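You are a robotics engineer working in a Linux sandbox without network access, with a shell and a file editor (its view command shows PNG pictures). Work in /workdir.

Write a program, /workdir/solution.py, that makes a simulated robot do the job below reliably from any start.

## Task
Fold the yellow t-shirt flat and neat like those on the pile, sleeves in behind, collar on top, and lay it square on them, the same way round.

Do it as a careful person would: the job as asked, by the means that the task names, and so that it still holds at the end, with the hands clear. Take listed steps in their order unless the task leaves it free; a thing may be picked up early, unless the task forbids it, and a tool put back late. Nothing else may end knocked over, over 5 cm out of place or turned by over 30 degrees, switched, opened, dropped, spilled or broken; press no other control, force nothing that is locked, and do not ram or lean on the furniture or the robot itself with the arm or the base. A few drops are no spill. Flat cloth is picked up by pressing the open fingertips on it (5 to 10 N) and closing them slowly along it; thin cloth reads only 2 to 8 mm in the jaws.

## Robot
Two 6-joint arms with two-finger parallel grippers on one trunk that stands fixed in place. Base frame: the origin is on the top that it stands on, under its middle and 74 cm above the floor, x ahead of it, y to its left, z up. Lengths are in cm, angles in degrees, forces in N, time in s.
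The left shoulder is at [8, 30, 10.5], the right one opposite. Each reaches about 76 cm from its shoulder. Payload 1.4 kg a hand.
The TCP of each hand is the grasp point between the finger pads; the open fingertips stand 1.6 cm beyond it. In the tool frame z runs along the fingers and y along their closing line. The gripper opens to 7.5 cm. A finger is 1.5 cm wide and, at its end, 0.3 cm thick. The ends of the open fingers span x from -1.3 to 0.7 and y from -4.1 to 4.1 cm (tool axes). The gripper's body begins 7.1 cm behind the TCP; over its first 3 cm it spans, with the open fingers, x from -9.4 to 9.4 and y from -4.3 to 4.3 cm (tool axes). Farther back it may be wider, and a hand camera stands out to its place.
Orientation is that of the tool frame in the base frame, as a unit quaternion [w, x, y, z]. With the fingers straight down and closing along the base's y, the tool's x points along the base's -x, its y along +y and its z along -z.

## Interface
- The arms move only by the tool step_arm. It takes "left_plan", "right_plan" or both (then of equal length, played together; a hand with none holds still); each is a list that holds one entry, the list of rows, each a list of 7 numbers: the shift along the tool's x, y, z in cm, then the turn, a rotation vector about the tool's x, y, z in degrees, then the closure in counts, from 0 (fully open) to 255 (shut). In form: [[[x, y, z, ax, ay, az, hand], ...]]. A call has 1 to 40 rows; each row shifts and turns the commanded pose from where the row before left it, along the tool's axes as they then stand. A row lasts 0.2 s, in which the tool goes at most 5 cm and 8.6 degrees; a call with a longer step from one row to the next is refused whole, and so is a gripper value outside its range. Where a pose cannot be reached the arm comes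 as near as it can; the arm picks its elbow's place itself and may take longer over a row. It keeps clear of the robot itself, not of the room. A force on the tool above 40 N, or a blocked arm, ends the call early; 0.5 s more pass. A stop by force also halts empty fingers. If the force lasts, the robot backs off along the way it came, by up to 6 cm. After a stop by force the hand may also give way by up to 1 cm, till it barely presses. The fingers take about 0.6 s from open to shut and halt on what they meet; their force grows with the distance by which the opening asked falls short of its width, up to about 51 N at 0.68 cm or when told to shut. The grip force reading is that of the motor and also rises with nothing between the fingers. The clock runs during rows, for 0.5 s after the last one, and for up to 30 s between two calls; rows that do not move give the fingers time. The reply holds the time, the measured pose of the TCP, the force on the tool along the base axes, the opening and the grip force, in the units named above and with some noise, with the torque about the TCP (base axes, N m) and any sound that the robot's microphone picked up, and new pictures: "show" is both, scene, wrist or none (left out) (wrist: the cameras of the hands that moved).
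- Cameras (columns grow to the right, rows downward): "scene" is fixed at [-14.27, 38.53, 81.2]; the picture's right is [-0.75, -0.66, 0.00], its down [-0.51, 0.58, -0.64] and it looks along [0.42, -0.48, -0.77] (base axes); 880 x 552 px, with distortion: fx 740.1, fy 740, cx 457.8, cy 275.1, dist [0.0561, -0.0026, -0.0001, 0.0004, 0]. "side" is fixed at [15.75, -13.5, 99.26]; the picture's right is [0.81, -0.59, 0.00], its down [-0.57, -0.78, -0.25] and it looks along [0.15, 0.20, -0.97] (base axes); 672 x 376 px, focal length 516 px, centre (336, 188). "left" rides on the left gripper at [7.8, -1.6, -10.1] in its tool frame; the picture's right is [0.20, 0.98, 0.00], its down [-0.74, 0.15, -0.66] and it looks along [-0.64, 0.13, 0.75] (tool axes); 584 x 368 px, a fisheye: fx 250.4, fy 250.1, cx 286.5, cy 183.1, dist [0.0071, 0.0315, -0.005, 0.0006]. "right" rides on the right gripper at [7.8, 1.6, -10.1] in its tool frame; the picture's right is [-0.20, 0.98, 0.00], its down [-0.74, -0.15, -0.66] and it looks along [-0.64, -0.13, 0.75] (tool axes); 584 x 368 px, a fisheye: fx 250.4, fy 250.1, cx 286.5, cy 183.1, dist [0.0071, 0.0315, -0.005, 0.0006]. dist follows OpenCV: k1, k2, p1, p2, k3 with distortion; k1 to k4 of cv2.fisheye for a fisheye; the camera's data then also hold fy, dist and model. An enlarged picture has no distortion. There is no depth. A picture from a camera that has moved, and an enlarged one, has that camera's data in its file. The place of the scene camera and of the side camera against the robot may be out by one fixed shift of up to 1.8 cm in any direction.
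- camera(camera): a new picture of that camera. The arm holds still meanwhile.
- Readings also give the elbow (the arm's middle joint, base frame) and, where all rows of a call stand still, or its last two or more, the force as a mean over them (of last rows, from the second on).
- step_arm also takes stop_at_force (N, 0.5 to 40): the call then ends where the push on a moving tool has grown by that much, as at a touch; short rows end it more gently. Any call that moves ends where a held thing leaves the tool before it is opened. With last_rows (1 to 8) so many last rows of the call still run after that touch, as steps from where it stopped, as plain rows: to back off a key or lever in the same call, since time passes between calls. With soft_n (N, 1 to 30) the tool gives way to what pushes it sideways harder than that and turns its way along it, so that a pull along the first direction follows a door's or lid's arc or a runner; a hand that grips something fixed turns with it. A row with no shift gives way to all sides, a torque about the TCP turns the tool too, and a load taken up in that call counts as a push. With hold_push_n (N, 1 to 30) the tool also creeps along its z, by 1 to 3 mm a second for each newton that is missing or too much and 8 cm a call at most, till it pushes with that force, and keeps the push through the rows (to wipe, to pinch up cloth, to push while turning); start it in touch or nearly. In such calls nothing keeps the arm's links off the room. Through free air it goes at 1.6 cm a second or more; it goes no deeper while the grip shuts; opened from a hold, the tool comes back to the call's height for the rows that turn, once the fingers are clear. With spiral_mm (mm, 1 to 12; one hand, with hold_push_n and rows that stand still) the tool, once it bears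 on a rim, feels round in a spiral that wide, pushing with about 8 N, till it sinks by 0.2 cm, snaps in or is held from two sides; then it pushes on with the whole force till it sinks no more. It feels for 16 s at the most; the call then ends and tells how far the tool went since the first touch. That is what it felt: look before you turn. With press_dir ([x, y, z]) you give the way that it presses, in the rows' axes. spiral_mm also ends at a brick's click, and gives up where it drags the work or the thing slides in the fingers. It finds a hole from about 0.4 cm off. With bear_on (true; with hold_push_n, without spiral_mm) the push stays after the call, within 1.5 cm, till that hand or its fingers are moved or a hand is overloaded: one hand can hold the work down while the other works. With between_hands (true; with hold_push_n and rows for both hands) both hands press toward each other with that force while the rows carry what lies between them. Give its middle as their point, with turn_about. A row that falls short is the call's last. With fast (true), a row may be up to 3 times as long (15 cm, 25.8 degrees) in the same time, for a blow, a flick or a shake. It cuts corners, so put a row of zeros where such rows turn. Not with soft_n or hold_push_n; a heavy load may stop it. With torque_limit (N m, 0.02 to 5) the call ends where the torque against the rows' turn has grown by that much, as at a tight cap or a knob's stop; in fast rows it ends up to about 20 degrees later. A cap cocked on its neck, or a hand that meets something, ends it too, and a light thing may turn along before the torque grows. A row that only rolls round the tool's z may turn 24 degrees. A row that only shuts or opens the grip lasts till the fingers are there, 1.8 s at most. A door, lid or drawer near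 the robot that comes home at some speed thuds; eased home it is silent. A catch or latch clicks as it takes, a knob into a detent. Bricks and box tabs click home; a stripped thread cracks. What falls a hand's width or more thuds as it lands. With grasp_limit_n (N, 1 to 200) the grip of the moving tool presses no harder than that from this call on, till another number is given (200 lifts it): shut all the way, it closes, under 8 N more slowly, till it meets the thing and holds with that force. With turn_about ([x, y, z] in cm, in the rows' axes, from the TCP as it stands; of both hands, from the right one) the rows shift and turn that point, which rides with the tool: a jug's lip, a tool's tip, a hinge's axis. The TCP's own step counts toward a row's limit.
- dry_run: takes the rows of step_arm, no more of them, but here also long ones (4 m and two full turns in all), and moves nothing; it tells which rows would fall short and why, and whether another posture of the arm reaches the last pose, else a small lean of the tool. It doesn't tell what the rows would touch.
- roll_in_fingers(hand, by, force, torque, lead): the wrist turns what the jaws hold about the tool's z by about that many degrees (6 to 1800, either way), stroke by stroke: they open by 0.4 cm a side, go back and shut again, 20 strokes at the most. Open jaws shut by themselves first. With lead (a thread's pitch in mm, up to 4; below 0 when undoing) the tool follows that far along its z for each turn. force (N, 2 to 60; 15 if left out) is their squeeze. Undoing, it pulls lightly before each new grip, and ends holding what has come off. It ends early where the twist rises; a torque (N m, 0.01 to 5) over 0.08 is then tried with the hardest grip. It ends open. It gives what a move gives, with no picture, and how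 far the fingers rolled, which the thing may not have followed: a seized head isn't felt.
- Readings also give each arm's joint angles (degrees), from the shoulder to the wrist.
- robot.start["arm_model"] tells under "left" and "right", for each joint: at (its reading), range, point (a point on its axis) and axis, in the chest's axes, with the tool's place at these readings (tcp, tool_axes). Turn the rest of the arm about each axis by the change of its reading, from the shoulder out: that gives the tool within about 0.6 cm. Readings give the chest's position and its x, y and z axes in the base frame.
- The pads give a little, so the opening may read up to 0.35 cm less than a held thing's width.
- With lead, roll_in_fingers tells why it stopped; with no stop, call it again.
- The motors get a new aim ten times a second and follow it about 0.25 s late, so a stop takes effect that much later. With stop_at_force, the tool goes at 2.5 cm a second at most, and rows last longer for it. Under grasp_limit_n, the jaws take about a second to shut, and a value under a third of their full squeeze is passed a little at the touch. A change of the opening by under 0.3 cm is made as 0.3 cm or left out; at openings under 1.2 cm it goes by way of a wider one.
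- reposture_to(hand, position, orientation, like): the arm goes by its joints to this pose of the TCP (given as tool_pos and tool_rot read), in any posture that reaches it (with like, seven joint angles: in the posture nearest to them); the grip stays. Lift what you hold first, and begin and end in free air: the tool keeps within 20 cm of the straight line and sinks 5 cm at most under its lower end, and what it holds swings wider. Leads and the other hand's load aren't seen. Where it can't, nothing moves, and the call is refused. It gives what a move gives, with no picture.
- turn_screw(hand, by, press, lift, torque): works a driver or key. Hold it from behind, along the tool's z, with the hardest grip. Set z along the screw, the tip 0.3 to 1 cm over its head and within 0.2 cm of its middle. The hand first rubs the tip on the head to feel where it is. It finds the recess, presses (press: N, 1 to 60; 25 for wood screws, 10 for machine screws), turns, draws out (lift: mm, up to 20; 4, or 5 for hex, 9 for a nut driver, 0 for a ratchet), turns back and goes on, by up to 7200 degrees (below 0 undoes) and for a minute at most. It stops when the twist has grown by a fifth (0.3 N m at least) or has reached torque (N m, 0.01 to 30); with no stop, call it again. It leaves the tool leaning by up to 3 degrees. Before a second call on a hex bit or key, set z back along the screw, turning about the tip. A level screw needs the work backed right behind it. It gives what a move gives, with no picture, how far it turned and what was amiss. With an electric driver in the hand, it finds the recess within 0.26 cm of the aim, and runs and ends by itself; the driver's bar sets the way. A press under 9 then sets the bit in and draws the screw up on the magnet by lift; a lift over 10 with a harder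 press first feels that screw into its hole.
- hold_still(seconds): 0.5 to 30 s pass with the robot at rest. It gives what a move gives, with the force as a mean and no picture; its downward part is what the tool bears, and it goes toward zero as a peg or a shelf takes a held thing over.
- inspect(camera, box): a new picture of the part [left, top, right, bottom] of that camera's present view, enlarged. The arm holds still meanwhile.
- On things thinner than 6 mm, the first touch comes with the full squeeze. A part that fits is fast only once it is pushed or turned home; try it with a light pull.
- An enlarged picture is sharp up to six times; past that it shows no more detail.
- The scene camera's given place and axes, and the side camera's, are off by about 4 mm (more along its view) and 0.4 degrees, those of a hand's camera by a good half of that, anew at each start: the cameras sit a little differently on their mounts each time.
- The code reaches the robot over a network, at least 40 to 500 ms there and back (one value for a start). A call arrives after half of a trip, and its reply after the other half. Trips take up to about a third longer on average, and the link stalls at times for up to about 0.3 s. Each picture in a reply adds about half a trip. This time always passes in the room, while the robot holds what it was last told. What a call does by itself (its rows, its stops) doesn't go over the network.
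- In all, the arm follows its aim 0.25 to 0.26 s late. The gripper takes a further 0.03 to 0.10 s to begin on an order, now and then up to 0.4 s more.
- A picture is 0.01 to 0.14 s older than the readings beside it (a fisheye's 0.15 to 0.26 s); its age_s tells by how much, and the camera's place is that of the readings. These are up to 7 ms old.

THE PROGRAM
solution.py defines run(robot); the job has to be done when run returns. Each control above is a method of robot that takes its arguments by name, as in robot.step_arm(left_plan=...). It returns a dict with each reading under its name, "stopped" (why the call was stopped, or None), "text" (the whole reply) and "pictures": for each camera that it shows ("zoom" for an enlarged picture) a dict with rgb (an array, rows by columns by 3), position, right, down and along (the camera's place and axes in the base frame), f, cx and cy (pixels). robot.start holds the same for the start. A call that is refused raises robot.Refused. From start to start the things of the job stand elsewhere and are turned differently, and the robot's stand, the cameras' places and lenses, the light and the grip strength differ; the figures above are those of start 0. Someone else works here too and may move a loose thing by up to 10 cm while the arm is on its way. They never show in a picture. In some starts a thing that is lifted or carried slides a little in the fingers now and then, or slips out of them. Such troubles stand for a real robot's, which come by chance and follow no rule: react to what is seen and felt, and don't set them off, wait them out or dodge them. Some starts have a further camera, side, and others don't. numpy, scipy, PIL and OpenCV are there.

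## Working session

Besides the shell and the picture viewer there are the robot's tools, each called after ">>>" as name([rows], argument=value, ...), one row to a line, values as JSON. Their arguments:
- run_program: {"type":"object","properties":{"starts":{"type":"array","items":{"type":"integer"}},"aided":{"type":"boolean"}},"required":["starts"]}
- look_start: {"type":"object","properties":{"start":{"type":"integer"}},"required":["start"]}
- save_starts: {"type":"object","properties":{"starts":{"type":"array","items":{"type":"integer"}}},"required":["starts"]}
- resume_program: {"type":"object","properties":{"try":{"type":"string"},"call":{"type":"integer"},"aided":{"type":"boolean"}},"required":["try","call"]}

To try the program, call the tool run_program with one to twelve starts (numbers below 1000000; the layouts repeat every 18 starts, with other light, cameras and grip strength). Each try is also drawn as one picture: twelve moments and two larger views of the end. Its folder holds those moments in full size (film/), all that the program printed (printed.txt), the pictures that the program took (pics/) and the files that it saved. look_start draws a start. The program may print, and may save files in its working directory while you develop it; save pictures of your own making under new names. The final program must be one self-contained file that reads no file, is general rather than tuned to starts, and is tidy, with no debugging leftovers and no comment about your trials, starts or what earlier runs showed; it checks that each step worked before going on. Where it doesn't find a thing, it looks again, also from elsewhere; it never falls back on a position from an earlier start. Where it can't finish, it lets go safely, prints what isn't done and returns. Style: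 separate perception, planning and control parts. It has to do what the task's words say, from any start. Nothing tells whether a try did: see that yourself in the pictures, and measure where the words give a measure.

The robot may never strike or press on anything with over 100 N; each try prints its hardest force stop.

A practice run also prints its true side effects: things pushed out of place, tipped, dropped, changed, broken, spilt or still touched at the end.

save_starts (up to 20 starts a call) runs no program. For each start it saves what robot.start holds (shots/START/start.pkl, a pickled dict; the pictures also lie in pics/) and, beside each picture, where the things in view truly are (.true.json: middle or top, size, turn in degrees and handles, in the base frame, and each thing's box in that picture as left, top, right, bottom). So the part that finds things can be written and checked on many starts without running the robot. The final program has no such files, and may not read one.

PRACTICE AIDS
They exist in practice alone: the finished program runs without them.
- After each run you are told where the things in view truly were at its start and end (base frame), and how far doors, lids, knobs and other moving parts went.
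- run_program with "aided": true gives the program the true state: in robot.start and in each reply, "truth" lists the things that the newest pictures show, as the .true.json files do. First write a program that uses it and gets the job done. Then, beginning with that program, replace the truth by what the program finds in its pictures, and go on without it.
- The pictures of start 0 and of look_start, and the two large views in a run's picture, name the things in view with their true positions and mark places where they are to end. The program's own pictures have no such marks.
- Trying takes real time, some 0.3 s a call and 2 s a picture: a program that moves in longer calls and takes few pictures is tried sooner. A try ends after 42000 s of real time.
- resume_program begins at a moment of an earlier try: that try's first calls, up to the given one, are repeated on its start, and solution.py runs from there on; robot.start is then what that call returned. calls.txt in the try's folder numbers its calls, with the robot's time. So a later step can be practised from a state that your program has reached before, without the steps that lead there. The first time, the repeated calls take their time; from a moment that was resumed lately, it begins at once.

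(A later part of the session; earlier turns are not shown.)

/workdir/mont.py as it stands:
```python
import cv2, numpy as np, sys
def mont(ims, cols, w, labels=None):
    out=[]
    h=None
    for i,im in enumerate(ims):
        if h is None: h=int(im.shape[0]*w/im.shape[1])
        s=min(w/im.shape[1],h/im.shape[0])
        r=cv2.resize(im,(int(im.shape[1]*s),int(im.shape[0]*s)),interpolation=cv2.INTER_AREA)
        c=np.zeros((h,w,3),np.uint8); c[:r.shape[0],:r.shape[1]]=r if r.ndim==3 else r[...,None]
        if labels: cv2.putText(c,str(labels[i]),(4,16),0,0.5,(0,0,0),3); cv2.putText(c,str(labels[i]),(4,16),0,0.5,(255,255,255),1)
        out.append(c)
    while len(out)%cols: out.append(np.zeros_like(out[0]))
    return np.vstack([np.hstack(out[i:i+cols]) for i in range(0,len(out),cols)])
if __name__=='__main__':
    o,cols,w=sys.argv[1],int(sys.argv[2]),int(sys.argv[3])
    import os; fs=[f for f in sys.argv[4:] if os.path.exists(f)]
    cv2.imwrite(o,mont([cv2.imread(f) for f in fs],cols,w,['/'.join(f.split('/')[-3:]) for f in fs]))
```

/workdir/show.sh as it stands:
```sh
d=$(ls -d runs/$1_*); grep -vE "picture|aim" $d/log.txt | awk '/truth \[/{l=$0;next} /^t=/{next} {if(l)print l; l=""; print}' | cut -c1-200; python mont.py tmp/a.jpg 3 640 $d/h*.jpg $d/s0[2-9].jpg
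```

```bash
cd /workdir; sh show.sh 036 | grep -v tilt; grep "ON PILE" runs/036*/log.txt | sed 's/.*corners/corners/'; python mont.py tmp/a.jpg 3 630 runs/036*/h*.jpg; python mont.py tmp/b.jpg 5 380 $(ls runs/036*/s*.jpg | tail -5); python - <<'E'
import cv2,numpy as np
a,b=cv2.imread('tmp/a.jpg'),cv2.imread('tmp/b.jpg'); cv2.imwrite('tmp/a.jpg',np.vstack([a,b[:,:a.shape[1]]]))
E
```

```text
      truth pile [26.5, 34.2, 3.1] 91.0
      truth [[31.6, -21.5, 0.7], [38.9, -17.0, 2.5], [37.6, -12.0, 0.9], [36.2, -14.5, 0.5]] neck [35.3, -21.9, 0.2] open 0.29 top 4.7
STEP e4 180.5
== s01 pile 51 0.65 [-0.2  0.6] 0.3 []
== s02 pile 22 0.32 [0.7 0.8] 1.4 []
NOTE correction [-1.  -4.  -2.1 -2.5  0.4  1.5]
   slab [ 35.  -22.2] 110.0 packet 21.2x18.8 tp-2.7 sk0.1 ov0.8 f0.95 c0.4
== s03 packet []
off [ -3.9 -26. ] 108.66552722445317
      truth [[24.8, 12.2, 0.6], [28.8, 4.8, 1.9], [34.1, 5.8, 1.0], [31.5, 7.3, 0.5]] neck [24.1, 8.5, 0.2] open 0.29 top 4.9
   slab [22.7  8.4] 16.8 packet 22.4x18.8 tp-2.5 sk-0.7 ov0.7 f0.95 c0.0
== s04 packet []
off [-1.3 -2.1] 15.505614641538784
      truth [[25.9, 15.8, 0.6], [28.1, 7.7, 1.5], [33.6, 7.4, 1.0], [31.5, 9.4, 0.5]] neck [24.5, 12.2, 0.2] open 0.29 top 4.8
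   slab [23.1 12.3] 4.4 packet 22.2x18.9 tp-2.7 sk-1.0 ov0.7 f0.95 c0.0
== s05 packet []
off [-0.5 -0.5] 3.1276715749949062
slant 10
      truth [[25.9, 15.8, 0.6], [28.2, 7.7, 1.5], [33.6, 7.4, 0.6], [31.5, 9.4, 0.5]] neck [24.5, 12.2, 0.2] open 0.29 top 4.7
up 0.602338055378357
      truth [[25.7, 19.3, 0.6], [27.5, 12.6, 1.2], [33.0, 11.5, 0.9], [31.0, 13.9, 0.5]] neck [24.0, 16.2, 0.2] open 0.27 top 4.7
== h 1 shut tip [35.9  9.8  2.3]
      truth [[25.7, 19.4, 0.6], [27.5, 13.2, 1.4], [33.0, 12.7, 2.3], [30.9, 14.3, 0.6]] neck [24.0, 16.2, 0.2] open 0.25 top 6.6
      truth [[25.8, 19.3, 0.7], [28.5, 19.3, 5.3], [33.6, 18.8, 6.8], [31.3, 16.6, 4.1]] neck [24.1, 16.7, 1.3] open 0.17 top 11.4
== h 2 y -16 tip [36.6 19.4  9.6]
      truth [[23.1, 19.9, 0.5], [22.6, 20.2, 3.9], [26.6, 19.2, 6.6], [26.9, 16.4, 3.9]] neck [21.0, 16.9, 0.2] open 0.16 top 11.9
== h 3 y -16 tip [28.6 19.6 10. ]
      truth [[23.2, 19.9, 0.6], [22.8, 25.3, 4.6], [26.7, 24.6, 7.6], [26.6, 21.4, 5.4]] neck [21.1, 19.1, 0.8] open 0.13 top 13.2
      truth [[23.2, 20.7, 2.3], [22.1, 28.5, 4.7], [26.1, 29.7, 7.3], [26.0, 25.8, 6.7]] neck [21.6, 22.7, 1.6] open 0.18 top 13.1
== h 4 y -3 tip [27.8 32.4  9. ]
      truth [[22.7, 23.7, 3.9], [21.6, 32.4, 4.7], [26.0, 34.1, 6.1], [25.6, 30.2, 6.8]] neck [20.0, 25.3, 4.4] open 0.24 top 10.9
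      truth [[22.5, 25.9, 4.6], [21.4, 34.8, 5.1], [26.1, 36.6, 5.8], [25.7, 32.8, 6.8]] neck [20.0, 27.9, 4.3] open 0.27 top 9.8
== h 5 y 5 tip [27.8 39.6  5.9]
      truth [[22.5, 25.8, 4.6], [21.5, 34.7, 4.9], [26.1, 36.4, 6.0], [25.6, 32.5, 6.7]] neck [20.0, 27.8, 4.3] open 0.28 top 9.2
   slab [17.9 29.9] 369.1 laid [ 2.  -3.3] 8 P23 23.0x19.2 tp1.9 sk2.8 ov1.8 f0.89 c-2.0
== s06 laid [ 2.  -3.3] 8 P23 []
   ON PILE [[7.3, -8.3], [6.5, 0.6], [11.1, 2.2], [10.5, -1.7], [4.8, -6.3]] {'centre': [30.8, 31.7, 5.1], 'corners': [[18.3, 38.0, 5.6], [20.3, 22.6, 3.4], [42.2, 24.8, 2.7], [37.6, 41.7, 7.9]], 'top
      truth [[22.5, 25.8, 4.6], [21.5, 34.7, 4.9], [26.1, 36.4, 6.0], [25.7, 32.5, 6.7]] neck [20.0, 27.8, 4.3] open 0.28 top 7.9
   slab [17.9 30.1] 368.9 laid [ 2.1 -3.2] 8 P17 23.2x19.2 tp2.0 sk2.7 ov1.5 f0.85 c-2.0
== s07 laid [ 2.1 -3.2] 8 P17 []
   ON PILE [[7.3, -8.3], [6.5, 0.6], [11.1, 2.2], [10.6, -1.7], [4.8, -6.3]] {'centre': [30.8, 31.7, 5.0], 'corners': [[18.3, 38.0, 5.6], [20.3, 22.6, 3.3], [42.2, 24.8, 2.8], [38.0, 42.4, 6.6]], 'top
      truth [[22.5, 25.9, 4.6], [21.3, 34.8, 4.8], [25.7, 36.7, 5.9], [25.3, 33.1, 6.5]] neck [19.8, 28.2, 4.3] open 0.28 top 7.6
   slab [17.6 29.7] 371.9 laid [ 1.7 -2.9] 11 P20 23.2x19.5 tp-0.4 sk2.0 ov1.5 f0.88 c-1.6
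== s08 laid [ 1.7 -2.9] 11 P20 []
   ON PILE [[7.3, -8.2], [6.3, 0.7], [10.7, 2.5], [10.2, -1.1], [4.6, -5.9]] {'centre': [30.5, 32.2, 5.0], 'corners': [[17.6, 38.6, 5.1], [20.4, 23.0, 3.9], [42.5, 25.7, 3.1], [37.6, 42.6, 6.5]], 'top
      truth pile [26.4, 34.2, 3.1] 91.0
      truth [[21.9, 27.1, 4.6], [21.0, 36.9, 4.7], [25.7, 38.1, 5.7], [24.8, 34.7, 6.2]] neck [19.0, 30.4, 4.3] open 0.29 top 7.5
   slab [17.  31.5] 367.7 laid [ 1.4 -2. ] 6 P19 23.6x20.1 tp-2.6 sk0.6 ov1.3 f0.88 c-1.8
== s09 laid [ 1.4 -2. ] 6 P19 []
   ON PILE [[6.8, -7.0], [6.1, 2.8], [10.8, 3.9], [9.9, 0.5], [4.0, -3.7]] {'centre': [30.2, 33.1, 5.1], 'corners': [[17.7, 41.1, 5.1], [22.1, 22.6, 3.4], [41.9, 25.7, 4.4], [38.2, 42.7, 6.2]], 'top_z
corners': [[18.3, 38.0, 5.6], [20.3, 22.6, 3.4], [42.2, 24.8, 2.7], [37.6, 41.7, 7.9]], 'top_z': 9.2, 'lies_open': 0.28}
corners': [[18.3, 38.0, 5.6], [20.3, 22.6, 3.3], [42.2, 24.8, 2.8], [38.0, 42.4, 6.6]], 'top_z': 7.9, 'lies_open': 0.28}
corners': [[17.6, 38.6, 5.1], [20.4, 23.0, 3.9], [42.5, 25.7, 3.1], [37.6, 42.6, 6.5]], 'top_z': 7.6, 'lies_open': 0.28}
corners': [[17.7, 41.1, 5.1], [22.1, 22.6, 3.4], [41.9, 25.7, 4.4], [38.2, 42.7, 6.2]], 'top_z': 7.5, 'lies_open': 0.29}
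```

View /workdir/tmp/a.jpg

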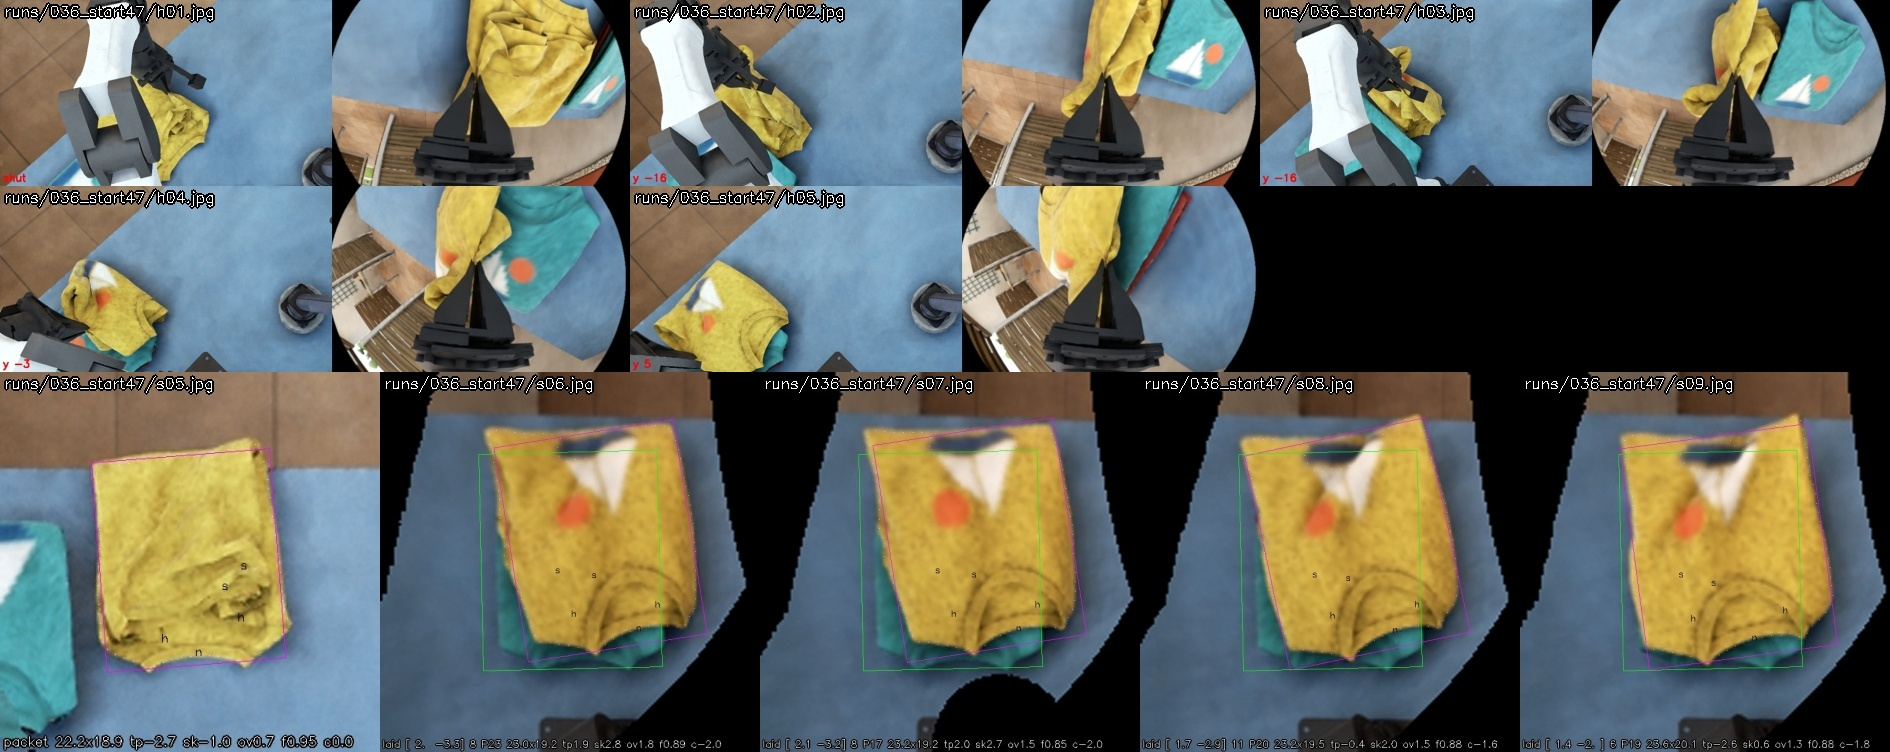

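```bash
cd /workdir && ls && wc -l src/* && cat src/a_model.py
```

```text
build.py
dev
devlib.py
ed.py
exp
fake.py
log.txt
mont.py
pics
replan.py
rows.py
runs
sh2.sh
shots
show.sh
solution.py
sq.py
src
stages.py
start0
steps.py
tmp
troubles.py
zooms.py
  245 src/a_model.py
  386 src/b_percept.py
  595 src/c_plan.py
  561 src/d_control.py
   72 src/dev.py
 1859 total
"""Spread out the yellow t-shirt, fold it like those on the pile and lay it on them.

Lengths are in cm and angles in degrees, in the robot's base frame. The file has four parts:
models (robot, cameras, shirt), perception, planning and control.
"""
import itertools
from copy import copy
from dataclasses import dataclass, replace
from functools import partial

import cv2
import numpy as np
from scipy import ndimage, optimize
from scipy.spatial import cKDTree
from scipy.spatial.transform import Rotation

# ======================================================================================
# Models
# ======================================================================================

HANDS = ("left", "right")
SIDE = {"left": 1, "right": -1}
UP = np.array([0.0, 0.0, 1.0])
FINGERS_DOWN = np.diag([-1.0, 1.0, -1.0])
TIP_IN_TOOL = np.array([-0.3, 0.0, 1.6])
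FULL_GAP = 7.5
SHUT_FINGERS = np.array([[x, side * y, z] for side in (1, -1) for x, y, z in
                         ((1.0, 0.6, 1.9), (-1.6, 0.6, 1.9), (1.8, 3.3, -4.5), (-5.0, 3.3, -4.5), (-6.0, 4.8, -7.5), (2.0, 4.8, -10.5))])

# Upright parts of the stand (x, y, height, radius), and the plates under the arms.
POSTS = np.array([[0, 0, 3, 5.8], [0, 0, 70, 2.5], [6, 30, 10, 6.0], [6, -30, 10, 6.0]])
POLE_LEAN = 0.16
PLATE_X, PLATE_Y = (2.4, 9.6), (20.0, 40.0)

# Balls (x, y, z, radius) that enclose the left hand's fingers, body and camera, in the tool frame.
FINGER_BALLS = 4
HAND_BALLS = np.array([[-0.3, 2.5, -0.5, 1.8], [-0.3, -2.5, -0.5, 1.8], [-2.5, 3, -5.2, 2.8], [-2.5, -3, -5.2, 2.8],
                       [-4.4, 2.8, -8.4, 3.6], [-4.4, -2.8, -8.4, 3.6], [-4.4, 0, -13, 3.4],
                       [2.5, -0.9, -11.6, 1.6], [8.8, -1.7, -11.4, 2.2]])


def length(v):
    return np.linalg.norm(v, axis=-1)


def unit(v):
    return np.asarray(v, float) / np.maximum(length(v), 1e-9)[..., None]


def angle_of(v):
    return np.degrees(np.arctan2(v[..., 1], v[..., 0]))


def heading(angle):
    return np.stack([np.cos(np.radians(angle)), np.sin(np.radians(angle))], -1)


def wrapped(angle, period=360.0):
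    return (angle + period / 2) % period - period / 2


def turned(points, angle):
    """Plane points turned about the origin."""
    points = np.asarray(points, float)
    return points[..., :1] * heading(angle) + points[..., 1:2] * heading(angle + 90)


def at_height(points, z):
    points = np.asarray(points, float)[..., :2]
    return np.concatenate([points, np.full_like(points[..., :1], z)], -1)


def grid_of(*axes):
    """All combinations of these values, one to a row."""
    return np.stack(np.meshgrid(*axes), -1).reshape(-1, len(axes))


def matrix_of(quaternion):
    return Rotation.from_quat(np.roll(quaternion, -1)).as_matrix()


def resampled(line, step):
    """Points at even steps along a polyline."""
    line = np.asarray(line, float)
    run = np.r_[0, np.cumsum(length(np.diff(line, axis=0)))]
    count = max(int(round(run[-1] / step)), 2)
    stops = (np.arange(count) + 0.5) * run[-1] / count
    return np.stack([np.interp(stops, run, column) for column in line.T], -1)


class Chain:
    """Closed-form kinematics and rough shape of one arm. Poses are given at the fingertips."""

    def __init__(self, hand, model, chest):
        live = [i for i, axis in enumerate(model["axis"]) if np.any(axis)]
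        point, axis = np.array(model["point"])[live] + chest, unit(np.array(model["axis"])[live])
        tool = Rotation.from_matrix(np.array(model["tool_axes"]).T).as_matrix()
        tip = np.array(model["tcp"]) + chest + tool @ TIP_IN_TOOL
        wrist = point[5] + axis[5] * ((point[4] - point[5]) @ axis[5])
        self.range = np.array(model["range"])[live]
        self.foot = point[0, :2]
        self.shoulder = length((point[1] - point[0])[:2]), point[1, 2]
        self.links = length(np.diff([*point[1:4], wrist], axis=0))
        self.wrist_in_tool = tool.T @ (wrist - tip)
        self.hand_balls = HAND_BALLS[:, :3] * [1, SIDE[hand], 1] - TIP_IN_TOOL
        self.radii = np.r_[HAND_BALLS[:, 3], 3.8, 4.0, 4.4, 3.8, 3.8, 4.4, 5.5, 3.8, 3.8, 3.8, 4.2]
        self.sign = np.sign([axis[0, 2], 1, 1, 1, np.cross(axis[4], tool[:, 2]) @ axis[3], -axis[5] @ tool[:, 2]])
        self.zero = np.array(model["at"])[live] - self._solve(tip, tool)[0]

    def _solve(self, tip, rot):
        """Joint angles and the places of the joints from wrist to shoulder; NaN where out of reach."""
        wrist = tip + rot @ self.wrist_in_tool
        flat = wrist[..., :2] - self.foot
        out = at_height(unit(flat), 0.0)
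        along = rot[..., 2]
        pitch = np.arctan2((along * out).sum(-1), along[..., 2]) % (2 * np.pi)
        swing = np.arcsin(np.clip(along[..., 1] * out[..., 0] - along[..., 0] * out[..., 1], -1, 1))

        def ray(tilt):
            return out * np.sin(tilt)[..., None] + UP * np.cos(tilt)[..., None]

        hinge = ray(pitch + np.pi / 2)
        roll = np.arctan2((rot[..., 1] * hinge).sum(-1), (rot[..., 0] * hinge).sum(-1))
        a, b, c = self.links
        r = length(flat) - self.shoulder[0] - c * np.sin(pitch)
        z = wrist[..., 2] - self.shoulder[1] - c * np.cos(pitch)
        with np.errstate(invalid="ignore"):
            elbow = np.arccos((r * r + z * z - a * a - b * b) / (2 * a * b))
        upper = np.arctan2(r, z) - np.arctan2(b * np.sin(elbow), a + b * np.cos(elbow))
        angles = np.stack([np.arctan2(flat[..., 1], flat[..., 0]), upper, elbow, pitch - upper - elbow, swing, roll], -1)
        shoulder = at_height(self.foot, self.shoulder[1]) + self.shoulder[0] * out
        places = wrist, wrist - 5.5 * hinge, wrist - c * ray(pitch), shoulder + a * ray(upper), shoulder
        return np.degrees(angles) * self.sign, places, ray(upper + elbow - np.pi / 2)

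    def slack(self, tip, rot):
        """Degrees left to the nearest joint limit; negative where a pose is out of reach."""
        angles = self._solve(tip, rot)[0]
        room = np.minimum(angles + self.zero - self.range[:, 0], self.range[:, 1] - angles - self.zero).min(-1)
        return np.nan_to_num(np.minimum(room, (angles[..., 2] - 14) / 3), nan=-99.0)

    def balls(self, tip, rot):
        """Centres of the balls that enclose hand and arm."""
        _, (wrist, motor, end, elbow, shoulder), crest = self._solve(tip, rot)
        links = (end, elbow + 5 * crest), (elbow, shoulder)
        arm = [wrist, motor] + [a + share * (b - a) for a, b in links for share in (0, 0.25, 0.5, 0.75)] + [shoulder]
        hand = tip[..., None, :] + self.hand_balls @ np.swapaxes(rot, -1, -2)
        return np.concatenate([hand, np.stack(arm, -2)], -2)

    def clearance(self, balls):
        """Least gap of hand and forearm to the stand, and of the hand to its own upper arm."""
        hand, free = len(HAND_BALLS), len(self.radii) - 4
        offset = balls[..., :free, None, :] - POSTS[:, :3]
        offset[..., 2] = np.maximum(offset[..., 2], 0)
        stand = length(offset) - POSTS[:, 3] - self.radii[:free, None]
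        own = length(balls[..., :hand, None, :] - balls[..., None, free:, :]) - self.radii[:hand, None] - self.radii[free:]
        return np.minimum(stand.min((-2, -1)), own.min((-2, -1)))

    def bearing(self, point):
        return angle_of(np.asarray(point, float)[..., :2] - self.foot)


class View:
    """One picture with its camera."""

    def __init__(self, picture, shift=0.0):
        self.rgb = picture["rgb"]
        self.pos = np.array(picture["position"], float) + shift
        self.axes = np.array([picture["right"], picture["down"], picture["along"]], float)
        self.focal = np.array([picture["f"], picture.get("fy", picture["f"])], float)
        self.centre = np.array([picture["cx"], picture["cy"]], float)
        self.dist = np.array(picture.get("dist", np.zeros(5)), float)
        self.fisheye = picture.get("model") == "fisheye"
        self.clear = np.ones(self.rgb.shape[:2], np.float32)

    def block(self, corners):
        """Marks as hidden what lies behind the solid with these corners."""
        pixels = self.project(corners, np.pi / 2)
        cv2.fillConvexPoly(self.clear, cv2.convexHull(np.rint(pixels).astype(np.int32)), 0)

    def moved(self, pivot, rot, place):
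        """The same picture, with its camera turned about a point and carried along with it to a new place."""
        view = copy(self)
        view.pos, view.axes = place + rot @ (self.pos - pivot), self.axes @ rot.T
        return view

    def corrected(self, change):
        """The same picture, with a rotation vector and a shift added to its camera's pose."""
        return self.moved(self.pos, Rotation.from_rotvec(change[:3], degrees=True).as_matrix(), self.pos + change[3:])

    def project(self, points, widest=1.0):
        """Pixels of points in space; far outside the picture for points out of view."""
        d = (np.asarray(points, float) - self.pos) @ self.axes.T
        k = self.dist
        if self.fisheye:
            r = np.maximum(length(d[..., :2]), 1e-9)
            a = np.arctan2(r, d[..., 2])
            a2 = a * a
            xy = d[..., :2] * (a * (1 + a2 * (k[0] + a2 * (k[1] + a2 * (k[2] + a2 * k[3])))) / r)[..., None]
            ahead = a < widest
        else:
            x, y = np.moveaxis(d[..., :2] / np.maximum(d[..., 2:], 1), -1, 0)
            r2 = np.minimum(x * x + y * y, 4)
            s = 1 + r2 * (k[0] + r2 * (k[1] + r2 * k[4]))
            xy = np.stack([x * s + 2 * k[2] * x * y + k[3] * (r2 + 2 * x * x),
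                           y * s + k[2] * (r2 + 2 * y * y) + 2 * k[3] * x * y], -1)
            ahead = d[..., 2] > 1
        return np.where(ahead[..., None], xy * self.focal + self.centre, -1e4)

    def on_plane(self, pixels, z):
        """Where the rays through these pixels meet the level plane at height z."""
        pixels = np.asarray(pixels, float)
        camera = np.array([[self.focal[0], 0, self.centre[0]], [0, self.focal[1], self.centre[1]], [0, 0, 1]])
        undistort = cv2.fisheye.undistortPoints if self.fisheye else cv2.undistortPoints
        rays = at_height(undistort(pixels.reshape(-1, 1, 2), camera, self.dist).reshape(pixels.shape), 1.0) @ self.axes
        return (self.pos + rays * (z - self.pos[2]) / np.minimum(rays[..., 2:], -1e-3))[..., :2]


class Pattern:
    """The rim of a shirt: x runs from the collar down its length, y across from the middle."""

    def __init__(self, half, dip):
        """Takes the edges of one half, from the lower end up to the neck, and the depth of the neckline."""
        mirrored = [np.array(edge[::-1]) * [1, -1] for edge in half[::-1]]
        end = [mirrored[-1][-1], half[0][0]]
        neck = [NECK, (0.8 * dip, 2.8), (dip, 0.0), (0.8 * dip, -2.8), mirrored[0][0]]
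        edges = [resampled(edge, 1.0) for edge in [end, *half, neck, *mirrored]]
        self.middle = np.array([half[0][0][0] / 2, 0.0])
        self.points = np.concatenate(edges)
        self.normals = np.concatenate([turned(unit(np.gradient(edge, axis=0)), -90) for edge in edges])
        self.edge = np.concatenate([np.full(len(edge), i) for i, edge in enumerate(edges)])
        self.corners = np.flatnonzero(self.edge != np.roll(self.edge, 1))
        self.tree = cKDTree(self.points)

    def outside(self, points):
        """How far points lie outside the rim; negative inside it."""
        nearest = self.tree.query(points)[1]
        return ((points - self.points[nearest]) * self.normals[nearest]).sum(-1)


SHIRT_LENGTH, FOLDED_LENGTH, FOLDED_WIDTH = 43.2, 22.9, 18.9
PILE_HEIGHT, PILE_RIM_HEIGHT, PACKET_RIM_HEIGHT = 4.2, 2.8, 1.6
NECK, SLEEVE_TIP, CUFF_END, ARMPIT, HEM = (0.0, 5.1), (11.0, 25.1), (19.1, 19.7), (17.6, 16.2), (SHIRT_LENGTH, 16.2)
PRINT = np.array([17.0, 0.0])
OPEN = Pattern([[HEM, ARMPIT], [ARMPIT, CUFF_END], [CUFF_END, SLEEVE_TIP], [SLEEVE_TIP, (4.4, 13.5), (1.7, 6.9), NECK]], 1.2)
FOLDED = Pattern([[(FOLDED_LENGTH, FOLDED_WIDTH / 2), (1.8, FOLDED_WIDTH / 2)], [(1.8, FOLDED_WIDTH / 2), NECK]], 0.0)
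```

```bash
cd /workdir && cat src/b_percept.py
```

```text
# ======================================================================================
# Perception
# ======================================================================================

CELL = 0.25
GRID_ORIGIN = np.array([-20.0, -85.0])
GRID = GRID_ORIGIN + CELL * np.moveaxis(np.indices((340, 680)), 0, -1)
TABLE_TINT = 0.78, 1.21


def sampled(image, pixels):
    pixels = np.asarray(pixels, np.float32)
    rows = pixels.reshape(-1, pixels.shape[-2], 2)
    return cv2.remap(image, rows[..., 0], rows[..., 1], cv2.INTER_LINEAR).reshape(pixels.shape[:-1] + image.shape[2:])


def on_grid(layer, points):
    """Values of a plan-view layer at points of the table plane."""
    cells = np.clip(np.rint((np.asarray(points)[..., :2] - GRID_ORIGIN) / CELL).astype(int), 0, np.array(layer.shape[:2]) - 1)
    return layer[cells[..., 0], cells[..., 1]]


def grown(mask, by):
    """The mask widened by so many cm, or narrowed if that is negative."""
    disc = cv2.getStructuringElement(cv2.MORPH_ELLIPSE, (2 * int(round(abs(by) / CELL)) + 1,) * 2)
    return (cv2.dilate if by > 0 else cv2.erode)(mask.astype(np.uint8), disc) > 0


def largest_patch(mask):
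    labels, count = ndimage.label(mask)
    return labels == 1 + np.argmax(np.bincount(labels.ravel())[1:]) if count else mask


def hull_of(mask):
    corners = cv2.convexHull(cv2.findNonZero(mask.astype(np.uint8)))
    return cv2.fillConvexPoly(np.zeros(mask.shape, np.uint8), corners, 1) > 0


def depth_of(mask):
    """For each cell, how far it lies inside the mask."""
    return CELL * cv2.distanceTransform(mask.astype(np.uint8), cv2.DIST_L2, 5)


def area_of(mask):
    return np.count_nonzero(mask) * CELL ** 2


def balanced(rgb):
    """The picture without its colour cast, judged by the blue table."""
    r, g, b = (rgb[::4, ::4].reshape(-1, 3).astype(np.float32) + 4).T
    table = (r > 0.64 * g) & (r < 0.95 * g) & (b > g) & (b < 1.5 * g) & (b > 1.2 * r) & (g > 45) & (b < 250)
    if table.sum() < 200:
        return rgb
    gain = [TABLE_TINT[0] / np.median(r[table] / g[table]), 1, TABLE_TINT[1] / np.median(b[table] / g[table])]
    return np.clip(rgb * np.float32(gain / np.max(gain)), 0, 255).astype(np.uint8)


class Colours:
    """Colour classes of a picture, from ratios that do not depend on its brightness."""

    def __init__(self, rgb):
        r, g, b = np.moveaxis(cv2.GaussianBlur(rgb.astype(np.float32), (0, 0), 0.7) + 4, -1, 0)
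        self.value = np.maximum(np.maximum(r, g), b)
        self.yellow = (b < 0.58 * g) & (g > 0.62 * r) & (g < 1.06 * r) & (r > 35)
        self.warm = (b < 0.85 * g) & (g > 0.55 * r) & (g < 1.1 * r) & (r > 30)
        self.orange = (g < 0.58 * r) & (b < 0.5 * r) & (r > 60)
        self.teal = (r < 0.65 * g) & (b < 1.14 * g) & (b > 0.72 * g) & (g > 30)
        self.blue = (b > 1.08 * g) & (g > 1.08 * r) & (b > 1.27 * r) & (b > 35)
        self.pale = (b > 0.78 * g) & (r > 0.85 * b) & (g > 0.8 * r)


def camera_shift(view):
    """How far a fixed camera truly stands from its given place, judged by the dark plates under the arms."""
    points, normals = [], []
    for side in (1, -1):
        for x in np.arange(PLATE_X[0] + 0.6, PLATE_X[1] - 0.5, 0.4):
            points += [(x, side * PLATE_Y[0]), (x, side * PLATE_Y[1])]
            normals += [(0, -side), (0, side)]
        for y in np.r_[PLATE_Y[0] + np.arange(0.6, 7, 0.6), PLATE_Y[1] - np.arange(0.6, 7, 0.6)]:
            points += [(PLATE_X[0], side * y), (PLATE_X[1], side * y)]
            normals += [(-1, 0), (1, 0)]
    points, normals = at_height(points, 0.2), at_height(normals, 0.0)
    rgb = view.rgb.astype(np.float32)
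    blue = cv2.GaussianBlur(np.maximum(rgb[..., 2] - rgb[..., 0], 0), (0, 0), 0.7)
    dark = cv2.GaussianBlur((rgb.max(-1) < 110).astype(np.float32), (0, 0), 0.7)
    best = np.zeros(3)
    for span, step, gap in ((3.0, 0.5, 0.5), (0.6, 0.15, 0.25)):
        axis = np.arange(-span, span + 1e-6, step)
        shifts = best + grid_of(axis, axis, axis)
        inner = view.project(points - gap * normals - shifts[:, None])
        outer = view.project(points + gap * normals - shifts[:, None])
        score = (np.maximum(sampled(blue, outer) - sampled(blue, inner), 0) * sampled(dark, inner)).sum(1)
        best = shifts[np.argmax(score / max(score.max(), 1) - 0.004 * (shifts ** 2).sum(1))]
    return best


def unblocked(view, balls):
    """Picture mask that is 1 where none of the balls (x, y, z, radius) or the stand is in the way."""
    mask = view.clear.copy()
    stand = [(x - POLE_LEAN * z, y, z, 0.8 * radius) for x, y, top, radius in POSTS for z in np.arange(0, top + 1, 2.0)]
    for *centre, radius in [*balls, *stand]:
        depth = (centre - view.pos) @ view.axes[2]
        if depth > 1:
            pixel = view.project(centre)
            cv2.circle(mask, (int(pixel[0]), int(pixel[1])), int((radius + 0.7) * view.focal[0] / depth), 0, -1)
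    return mask


class PlanView:
    """The table from straight above, put together from several pictures; earlier ones take precedence."""

    def __init__(self, views, balls, z=0.4):
        self.rgb = np.zeros(GRID.shape[:2] + (3,), np.uint8)
        self.seen = np.zeros(GRID.shape[:2], bool)
        self.z = z
        for view in views:
            self.add(view, balls)

    def add(self, view, balls):
        pixels = view.project(at_height(GRID, self.z))
        new = (sampled(unblocked(view, balls), pixels) > 0.99) & ~self.seen
        self.rgb[new] = sampled(balanced(view.rgb), pixels)[new]
        self.seen |= new


def find_table(plan):
    """Front edge (x), right edge and left edge (y) of the blue top, as far as it is seen."""
    top = grown(grown(Colours(plan.rgb).blue & plan.seen, -1.5), 1.5)
    top &= largest_patch(grown(top, 12))
    edges = []
    for axis, way in ((0, 1), (1, -1), (1, 1)):
        ends = np.where(top, way * GRID[..., axis], -np.inf).max(axis)
        edges.append(way * np.sort(ends)[-int(8 / CELL)])
    return edges


@dataclass
class Outline:
    """The shirt from above: its region, its rim (anticlockwise, in steps of RIM_STEP, at height z) and its print."""
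    mask: np.ndarray
    rim: np.ndarray
    normals: np.ndarray
    sure: np.ndarray
    printed: np.ndarray
    z: float

    def corners(self, reach=3.0):
        """Indices of the rim's outward corners, with the angle and the inward direction along the whole rim."""
        count = int(reach / RIM_STEP)
        back, ahead = np.roll(self.rim, count, 0) - self.rim, np.roll(self.rim, -count, 0) - self.rim
        angle = (angle_of(back) - angle_of(ahead)) % 360
        sharpest = angle == ndimage.minimum_filter1d(angle, 2 * count - 1, mode="wrap")
        return np.flatnonzero(sharpest & (angle < 155) & self.sure), angle, heading(angle_of(ahead) + angle / 2)


RIM_STEP = 0.5


def outline_of(mask, seen, ink, z):
    contour = max(cv2.findContours(mask.astype(np.uint8), cv2.RETR_EXTERNAL, cv2.CHAIN_APPROX_NONE)[0], key=len)
    rim = ndimage.gaussian_filter1d(GRID_ORIGIN + CELL * contour[:, 0, ::-1], 1.2, axis=0, mode="wrap")
    rim = resampled(np.r_[rim, rim[:1]], RIM_STEP)
    normals = turned(unit(np.roll(rim, -2, 0) - np.roll(rim, 2, 0)), -90)
    return Outline(mask, rim, normals, on_grid(grown(seen, -0.75), rim), ink & grown(mask, -1.0), z)


def find_shirt(plan, table, folded=False):
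    """The outline of the yellow shirt on the table (a mask), or None. A folded one is taken to run straight where it is hidden."""
    colours = Colours(plan.rgb)
    core = grown(grown(colours.yellow & plan.seen & table, -0.25), 0.25)
    core &= largest_patch(grown(core, 1.5))
    if area_of(core) < 60:
        return None
    core = ndimage.binary_propagation(core, mask=colours.yellow & plan.seen & grown(table, 4))
    filled = ndimage.binary_fill_holes(core | (grown(core, 0.25) & colours.warm & table))
    bright = colours.value > 0.75 * np.median(colours.value[core])
    ink = (colours.pale & bright | colours.orange) & plan.seen & grown(grown(filled, 4), -4)
    ink = grown(grown(ink, -0.25), 0.25) & grown(table, -0.5)
    mask = largest_patch(ndimage.binary_fill_holes(grown(grown(filled | ink, 0.25), -0.25)))
    if folded:
        mask |= hull_of(mask) & ~plan.seen
    return outline_of(mask, plan.seen, ink | colours.blue, plan.z)


@dataclass
class Frame:
    """A shirt's own axes on the table: from the middle of its collar end, x runs down its length."""
    origin: np.ndarray
    angle: float

    def place(self, points):
        return self.origin + turned(points, self.angle)

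    def local(self, points):
        return turned(np.asarray(points)[..., :2] - self.origin, -self.angle)


@dataclass
class Match(Frame):
    """A placing of the flat pattern on an outline; fit tells for each pattern point how well it lies on the rim."""
    fit: np.ndarray
    score: float


def likely_placings(pattern, rim, normals, count=70):
    """Origins and angles of the pattern that many pairs of like-turned rim and pattern points vote for."""
    turn = angle_of(normals)[:, None] - angle_of(pattern.normals)
    corner = rim.min(0) - 35
    size = (rim.max(0) + 36 - corner).astype(int)
    found = []
    for angle in range(0, 360, 4):
        i, j = np.nonzero(np.abs(wrapped(turn - angle)) < 12)
        cells = np.rint(rim[i] - turned(pattern.points[j] - pattern.middle, angle) - corner).astype(int)
        weight = 1 / np.sqrt(np.bincount(pattern.edge))[pattern.edge[j]]
        votes = np.bincount(cells[:, 0] * size[1] + cells[:, 1], weight, size.prod()).reshape(size)
        votes = cv2.GaussianBlur(votes.astype(np.float32), (0, 0), 0.8)
        peaks = np.argwhere((votes == cv2.dilate(votes, np.ones((5, 5)))) & (votes > 0.75 * votes.max()))
        found += [(votes[tuple(p)], *(corner + p - turned(pattern.middle, angle)), angle) for p in peaks]
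    found = np.array(sorted(found, reverse=True)[:count])
    return found[:, 1:3], found[:, 3]


def settle(points, normals, outline, origins, angles):
    """Shifts and turns each placing of a shape till it lies best on the rim. Returns origins, angles and the fit of each point."""
    rim = outline.rim[outline.sure]
    tree = cKDTree(np.c_[rim, 3 * outline.normals[outline.sure]])
    for slack in (1.5, 1.2, 0.9, 0.7, 0.7, 0.7):
        arms, facing = turned(points, angles[:, None]), turned(normals, angles[:, None])
        gap, nearest = tree.query(np.concatenate([origins[:, None] + arms, 3 * facing], -1), distance_upper_bound=3)
        fit = np.exp(-0.5 * (gap / slack) ** 2)
        miss = ((rim[nearest % len(rim)] - origins[:, None] - arms) * facing).sum(-1)
        slope = np.concatenate([facing, (turned(arms, 90) * facing).sum(-1, keepdims=True)], -1)
        step = np.linalg.solve(np.einsum("kn,kni,knj->kij", fit, slope, slope) + np.diag([1, 1, 100]),
                               np.einsum("kn,kni->ki", fit * miss, slope)[..., None])[..., 0]
        origins, angles = origins + step[:, :2], angles + np.degrees(step[:, 2])
    return origins, angles, np.minimum(1.25 * fit, 1)


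def match_pattern(pattern, outline, print_bonus=3.0):
    """The distinct ways in which part of the pattern fits the outline, best first."""
    placings = likely_placings(pattern, outline.rim[outline.sure], outline.normals[outline.sure])
    cloth, ink = GRID[::6, ::6][outline.mask[::6, ::6]], GRID[outline.printed]
    matches = []
    for origin, angle, row in zip(*settle(pattern.points, pattern.normals, outline, *placings)):
        match = Match(origin, angle, row, 0.0)
        edges = (np.sqrt(np.bincount(pattern.edge, row) + 1) - 1).sum()
        corners = (row[pattern.corners - 2] * row[pattern.corners + 1]).sum()
        match.score = 2 * edges + 2 * corners + 8 * (pattern.outside(match.local(cloth)) < 0.5).mean()
        if len(ink) > 50 and length(match.local(ink.mean(0)) - PRINT) < 5:
            match.score += print_bonus
        matches.append(match)
    distinct = []
    for match in sorted(matches, key=lambda m: -m.score):
        if all(abs(wrapped(match.angle - m.angle)) > 15 or length(match.origin - m.origin) > 6 for m in distinct):
            distinct.append(match)
    return distinct


def recognise(outline):
    """The match of the open pattern, if one is clearly the best; else None."""
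    best, *others = match_pattern(OPEN, outline)
    return best if best.score > max([25.5] + [match.score for match in others]) + 2.5 else None


def follow(frame, before, part, after, shift):
    """The frame of a part of the rim (a mask of its points) that should have moved by about this shift; None if it lies elsewhere."""
    origins, angles, fit = settle(frame.local(before.rim[part]), turned(before.normals[part], -frame.angle), after,
                                  frame.origin + np.outer([1.0, 0.5, 0.0], shift), np.full(3, frame.angle))
    best = np.argmax(fit.sum(1) - np.arange(3))
    return Frame(origins[best], angles[best]) if fit[best].sum() * RIM_STEP > 10 else None


def print_area(outline, frame):
    """How much of the print shows, where it belongs."""
    return area_of(outline.printed & (length(frame.local(GRID) - PRINT) < 9))


def local_shift(outline, frame, part, reach):
    """How far a part of the pattern (a mask of its points) has to be shifted, in the frame's axes, to lie on the rim."""
    axis = np.arange(-reach, reach + 0.01, 0.2)
    shifts = grid_of(axis, axis)
    tree = cKDTree(np.c_[frame.local(outline.rim), turned(outline.normals, -frame.angle)])
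    gaps = tree.query(np.c_[OPEN.points, OPEN.normals][part] + np.c_[shifts, 0 * shifts][:, None])[0]
    return shifts[np.argmin(np.minimum(gaps, 1.2).mean(1) + 0.01 * length(shifts))]


@dataclass
class Slab(Frame):
    """A folded shirt as a rectangle, with what spoils that shape."""
    length: float = FOLDED_LENGTH
    width: float = FOLDED_WIDTH
    taper: float = 0.0
    skew: float = 0.0
    overhang: float = 0.0
    fill: float = 1.0
    collar: float = 0.0

    def middle(self):
        return self.place([self.length / 2, 0])

    def moved(self, middle, angle):
        return replace(self, origin=middle - self.length / 2 * heading(angle), angle=angle)

    def flaw(self, wanted_length):
        """Its worst fault, as a multiple of what is allowed."""
        faults = [self.length - wanted_length, self.width - FOLDED_WIDTH, self.taper, self.skew, self.overhang, 1 - self.fill, self.collar]
        return (np.abs(faults) / [1.8, 2.0, 2.8, 2.8, 1.5, 0.11, 1.8]).max()

    def outside(self, points):
        """How far points lie outside the rectangle; negative inside it."""
        size = np.array([self.length, self.width])
        return (abs(self.local(points) - [self.length / 2, 0]) - size / 2).max(-1)


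def median_line(x, y):
    """Slope and offset of a line through points, unmoved by a few strays."""
    i, j = np.nonzero(x[:, None] - x > 3)
    slope = np.median((y[i] - y[j]) / (x[i] - x[j])) if len(i) else 0.0
    return slope, np.median(y - slope * x)


def folded_edge(outline, frame, side):
    """How far a shirt's folded side lies from its middle line at the collar and at the hem, and by how much it bulges."""
    (x, y), facing = (frame.local(outline.rim) * [1, side]).T, side * turned(outline.normals, -frame.angle)[:, 1]
    slope, offset = median_line(x[facing > 0.8], y[facing > 0.8])
    return offset + slope * np.array([0, SHIRT_LENGTH]), (y - slope * x - offset).max()


def fit_slab(outline, angle):
    """The rectangle of a folded shirt whose length runs from the collar roughly in this direction."""
    frame = Frame(GRID[outline.mask].mean(0), angle)
    for _ in range(3):
        (x, y), facing = frame.local(outline.rim).T, turned(outline.normals, -frame.angle)
        sides = [(side * facing[:, 1] > 0.8) & (side * y > 0) for side in (1, -1)]
        (left_slope, left), (right_slope, right) = (median_line(x[side], y[side]) for side in sides)
        frame = Frame(frame.place([0, (left + right) / 2]), frame.angle + np.degrees((left_slope + right_slope) / 2))
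    end = (facing[:, 0] > 0.8) & (x > 0)
    skew, far = median_line(y[end], x[end])
    near = np.sort(x)[2]
    slab = Slab(frame.place([near, 0]), frame.angle, far - near, left - right)
    slab.taper, slab.skew = (left_slope - right_slope) * slab.length, skew * slab.width
    slab.overhang = slab.outside(outline.rim).max()
    slab.fill = outline.mask[slab.outside(GRID) < 0].mean()
    slab.collar = local_shift(outline, slab, length(OPEN.points) < 7.5, 4.6)[1]
    return slab


def pile_outline(plan):
    """The outline of the teal shirt on top of the pile, or None."""
    colours = Colours(plan.rgb)
    teal = grown(grown(colours.teal & plan.seen, -0.25), 0.25)
    teal &= largest_patch(grown(grown(teal, -0.5), 3))
    if area_of(teal) < 40:
        return None
    ink = colours.pale & (colours.value > 1.1 * np.median(colours.value[teal])) | colours.orange
    outline = outline_of(hull_of(teal), plan.seen & ~colours.yellow & grown(teal, 3), ink, plan.z)
    return outline if outline.sure.sum() > 20 else None


def find_pile(plan, angle=None):
    """The match of the folded pattern that agrees best with the pile's rim and print, and roughly with this angle; or None."""
    outline = pile_outline(plan)
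    matches = match_pattern(FOLDED, outline, 12.0) if outline else []
    return next((match for match in matches if angle is None or abs(wrapped(match.angle - angle)) < 40), None)


def camera_error(view, pile):
    """The correction of a hand camera's pose with which the pile appears in its true shape and at its known place."""
    outline = pile_outline(PlanView([view], [], PILE_RIM_HEIGHT))
    pixels = view.project(at_height(outline.rim[outline.sure], outline.z))

    def misfit(change):
        return np.r_[FOLDED.outside(pile.local(view.corrected(change).on_plane(pixels, outline.z))), 0.08 * change]

    def slopes(change):
        return np.array([misfit(change + step) - misfit(change - step) for step in np.eye(6) / 4]).T * 2

    return optimize.least_squares(misfit, np.zeros(6), slopes, loss="soft_l1", f_scale=0.5, max_nfev=20).x


def moved_pile(plan, pile):
    """Where the pile now stands if it shows well outside its known place; else None."""
    beside = pile.outside(GRID)
    stray = grown(Colours(plan.rgb).teal & plan.seen & (beside > 1.5) & (beside < 14), -0.5)
    return find_pile(plan, pile.angle) if area_of(stray) > 12 else None
```

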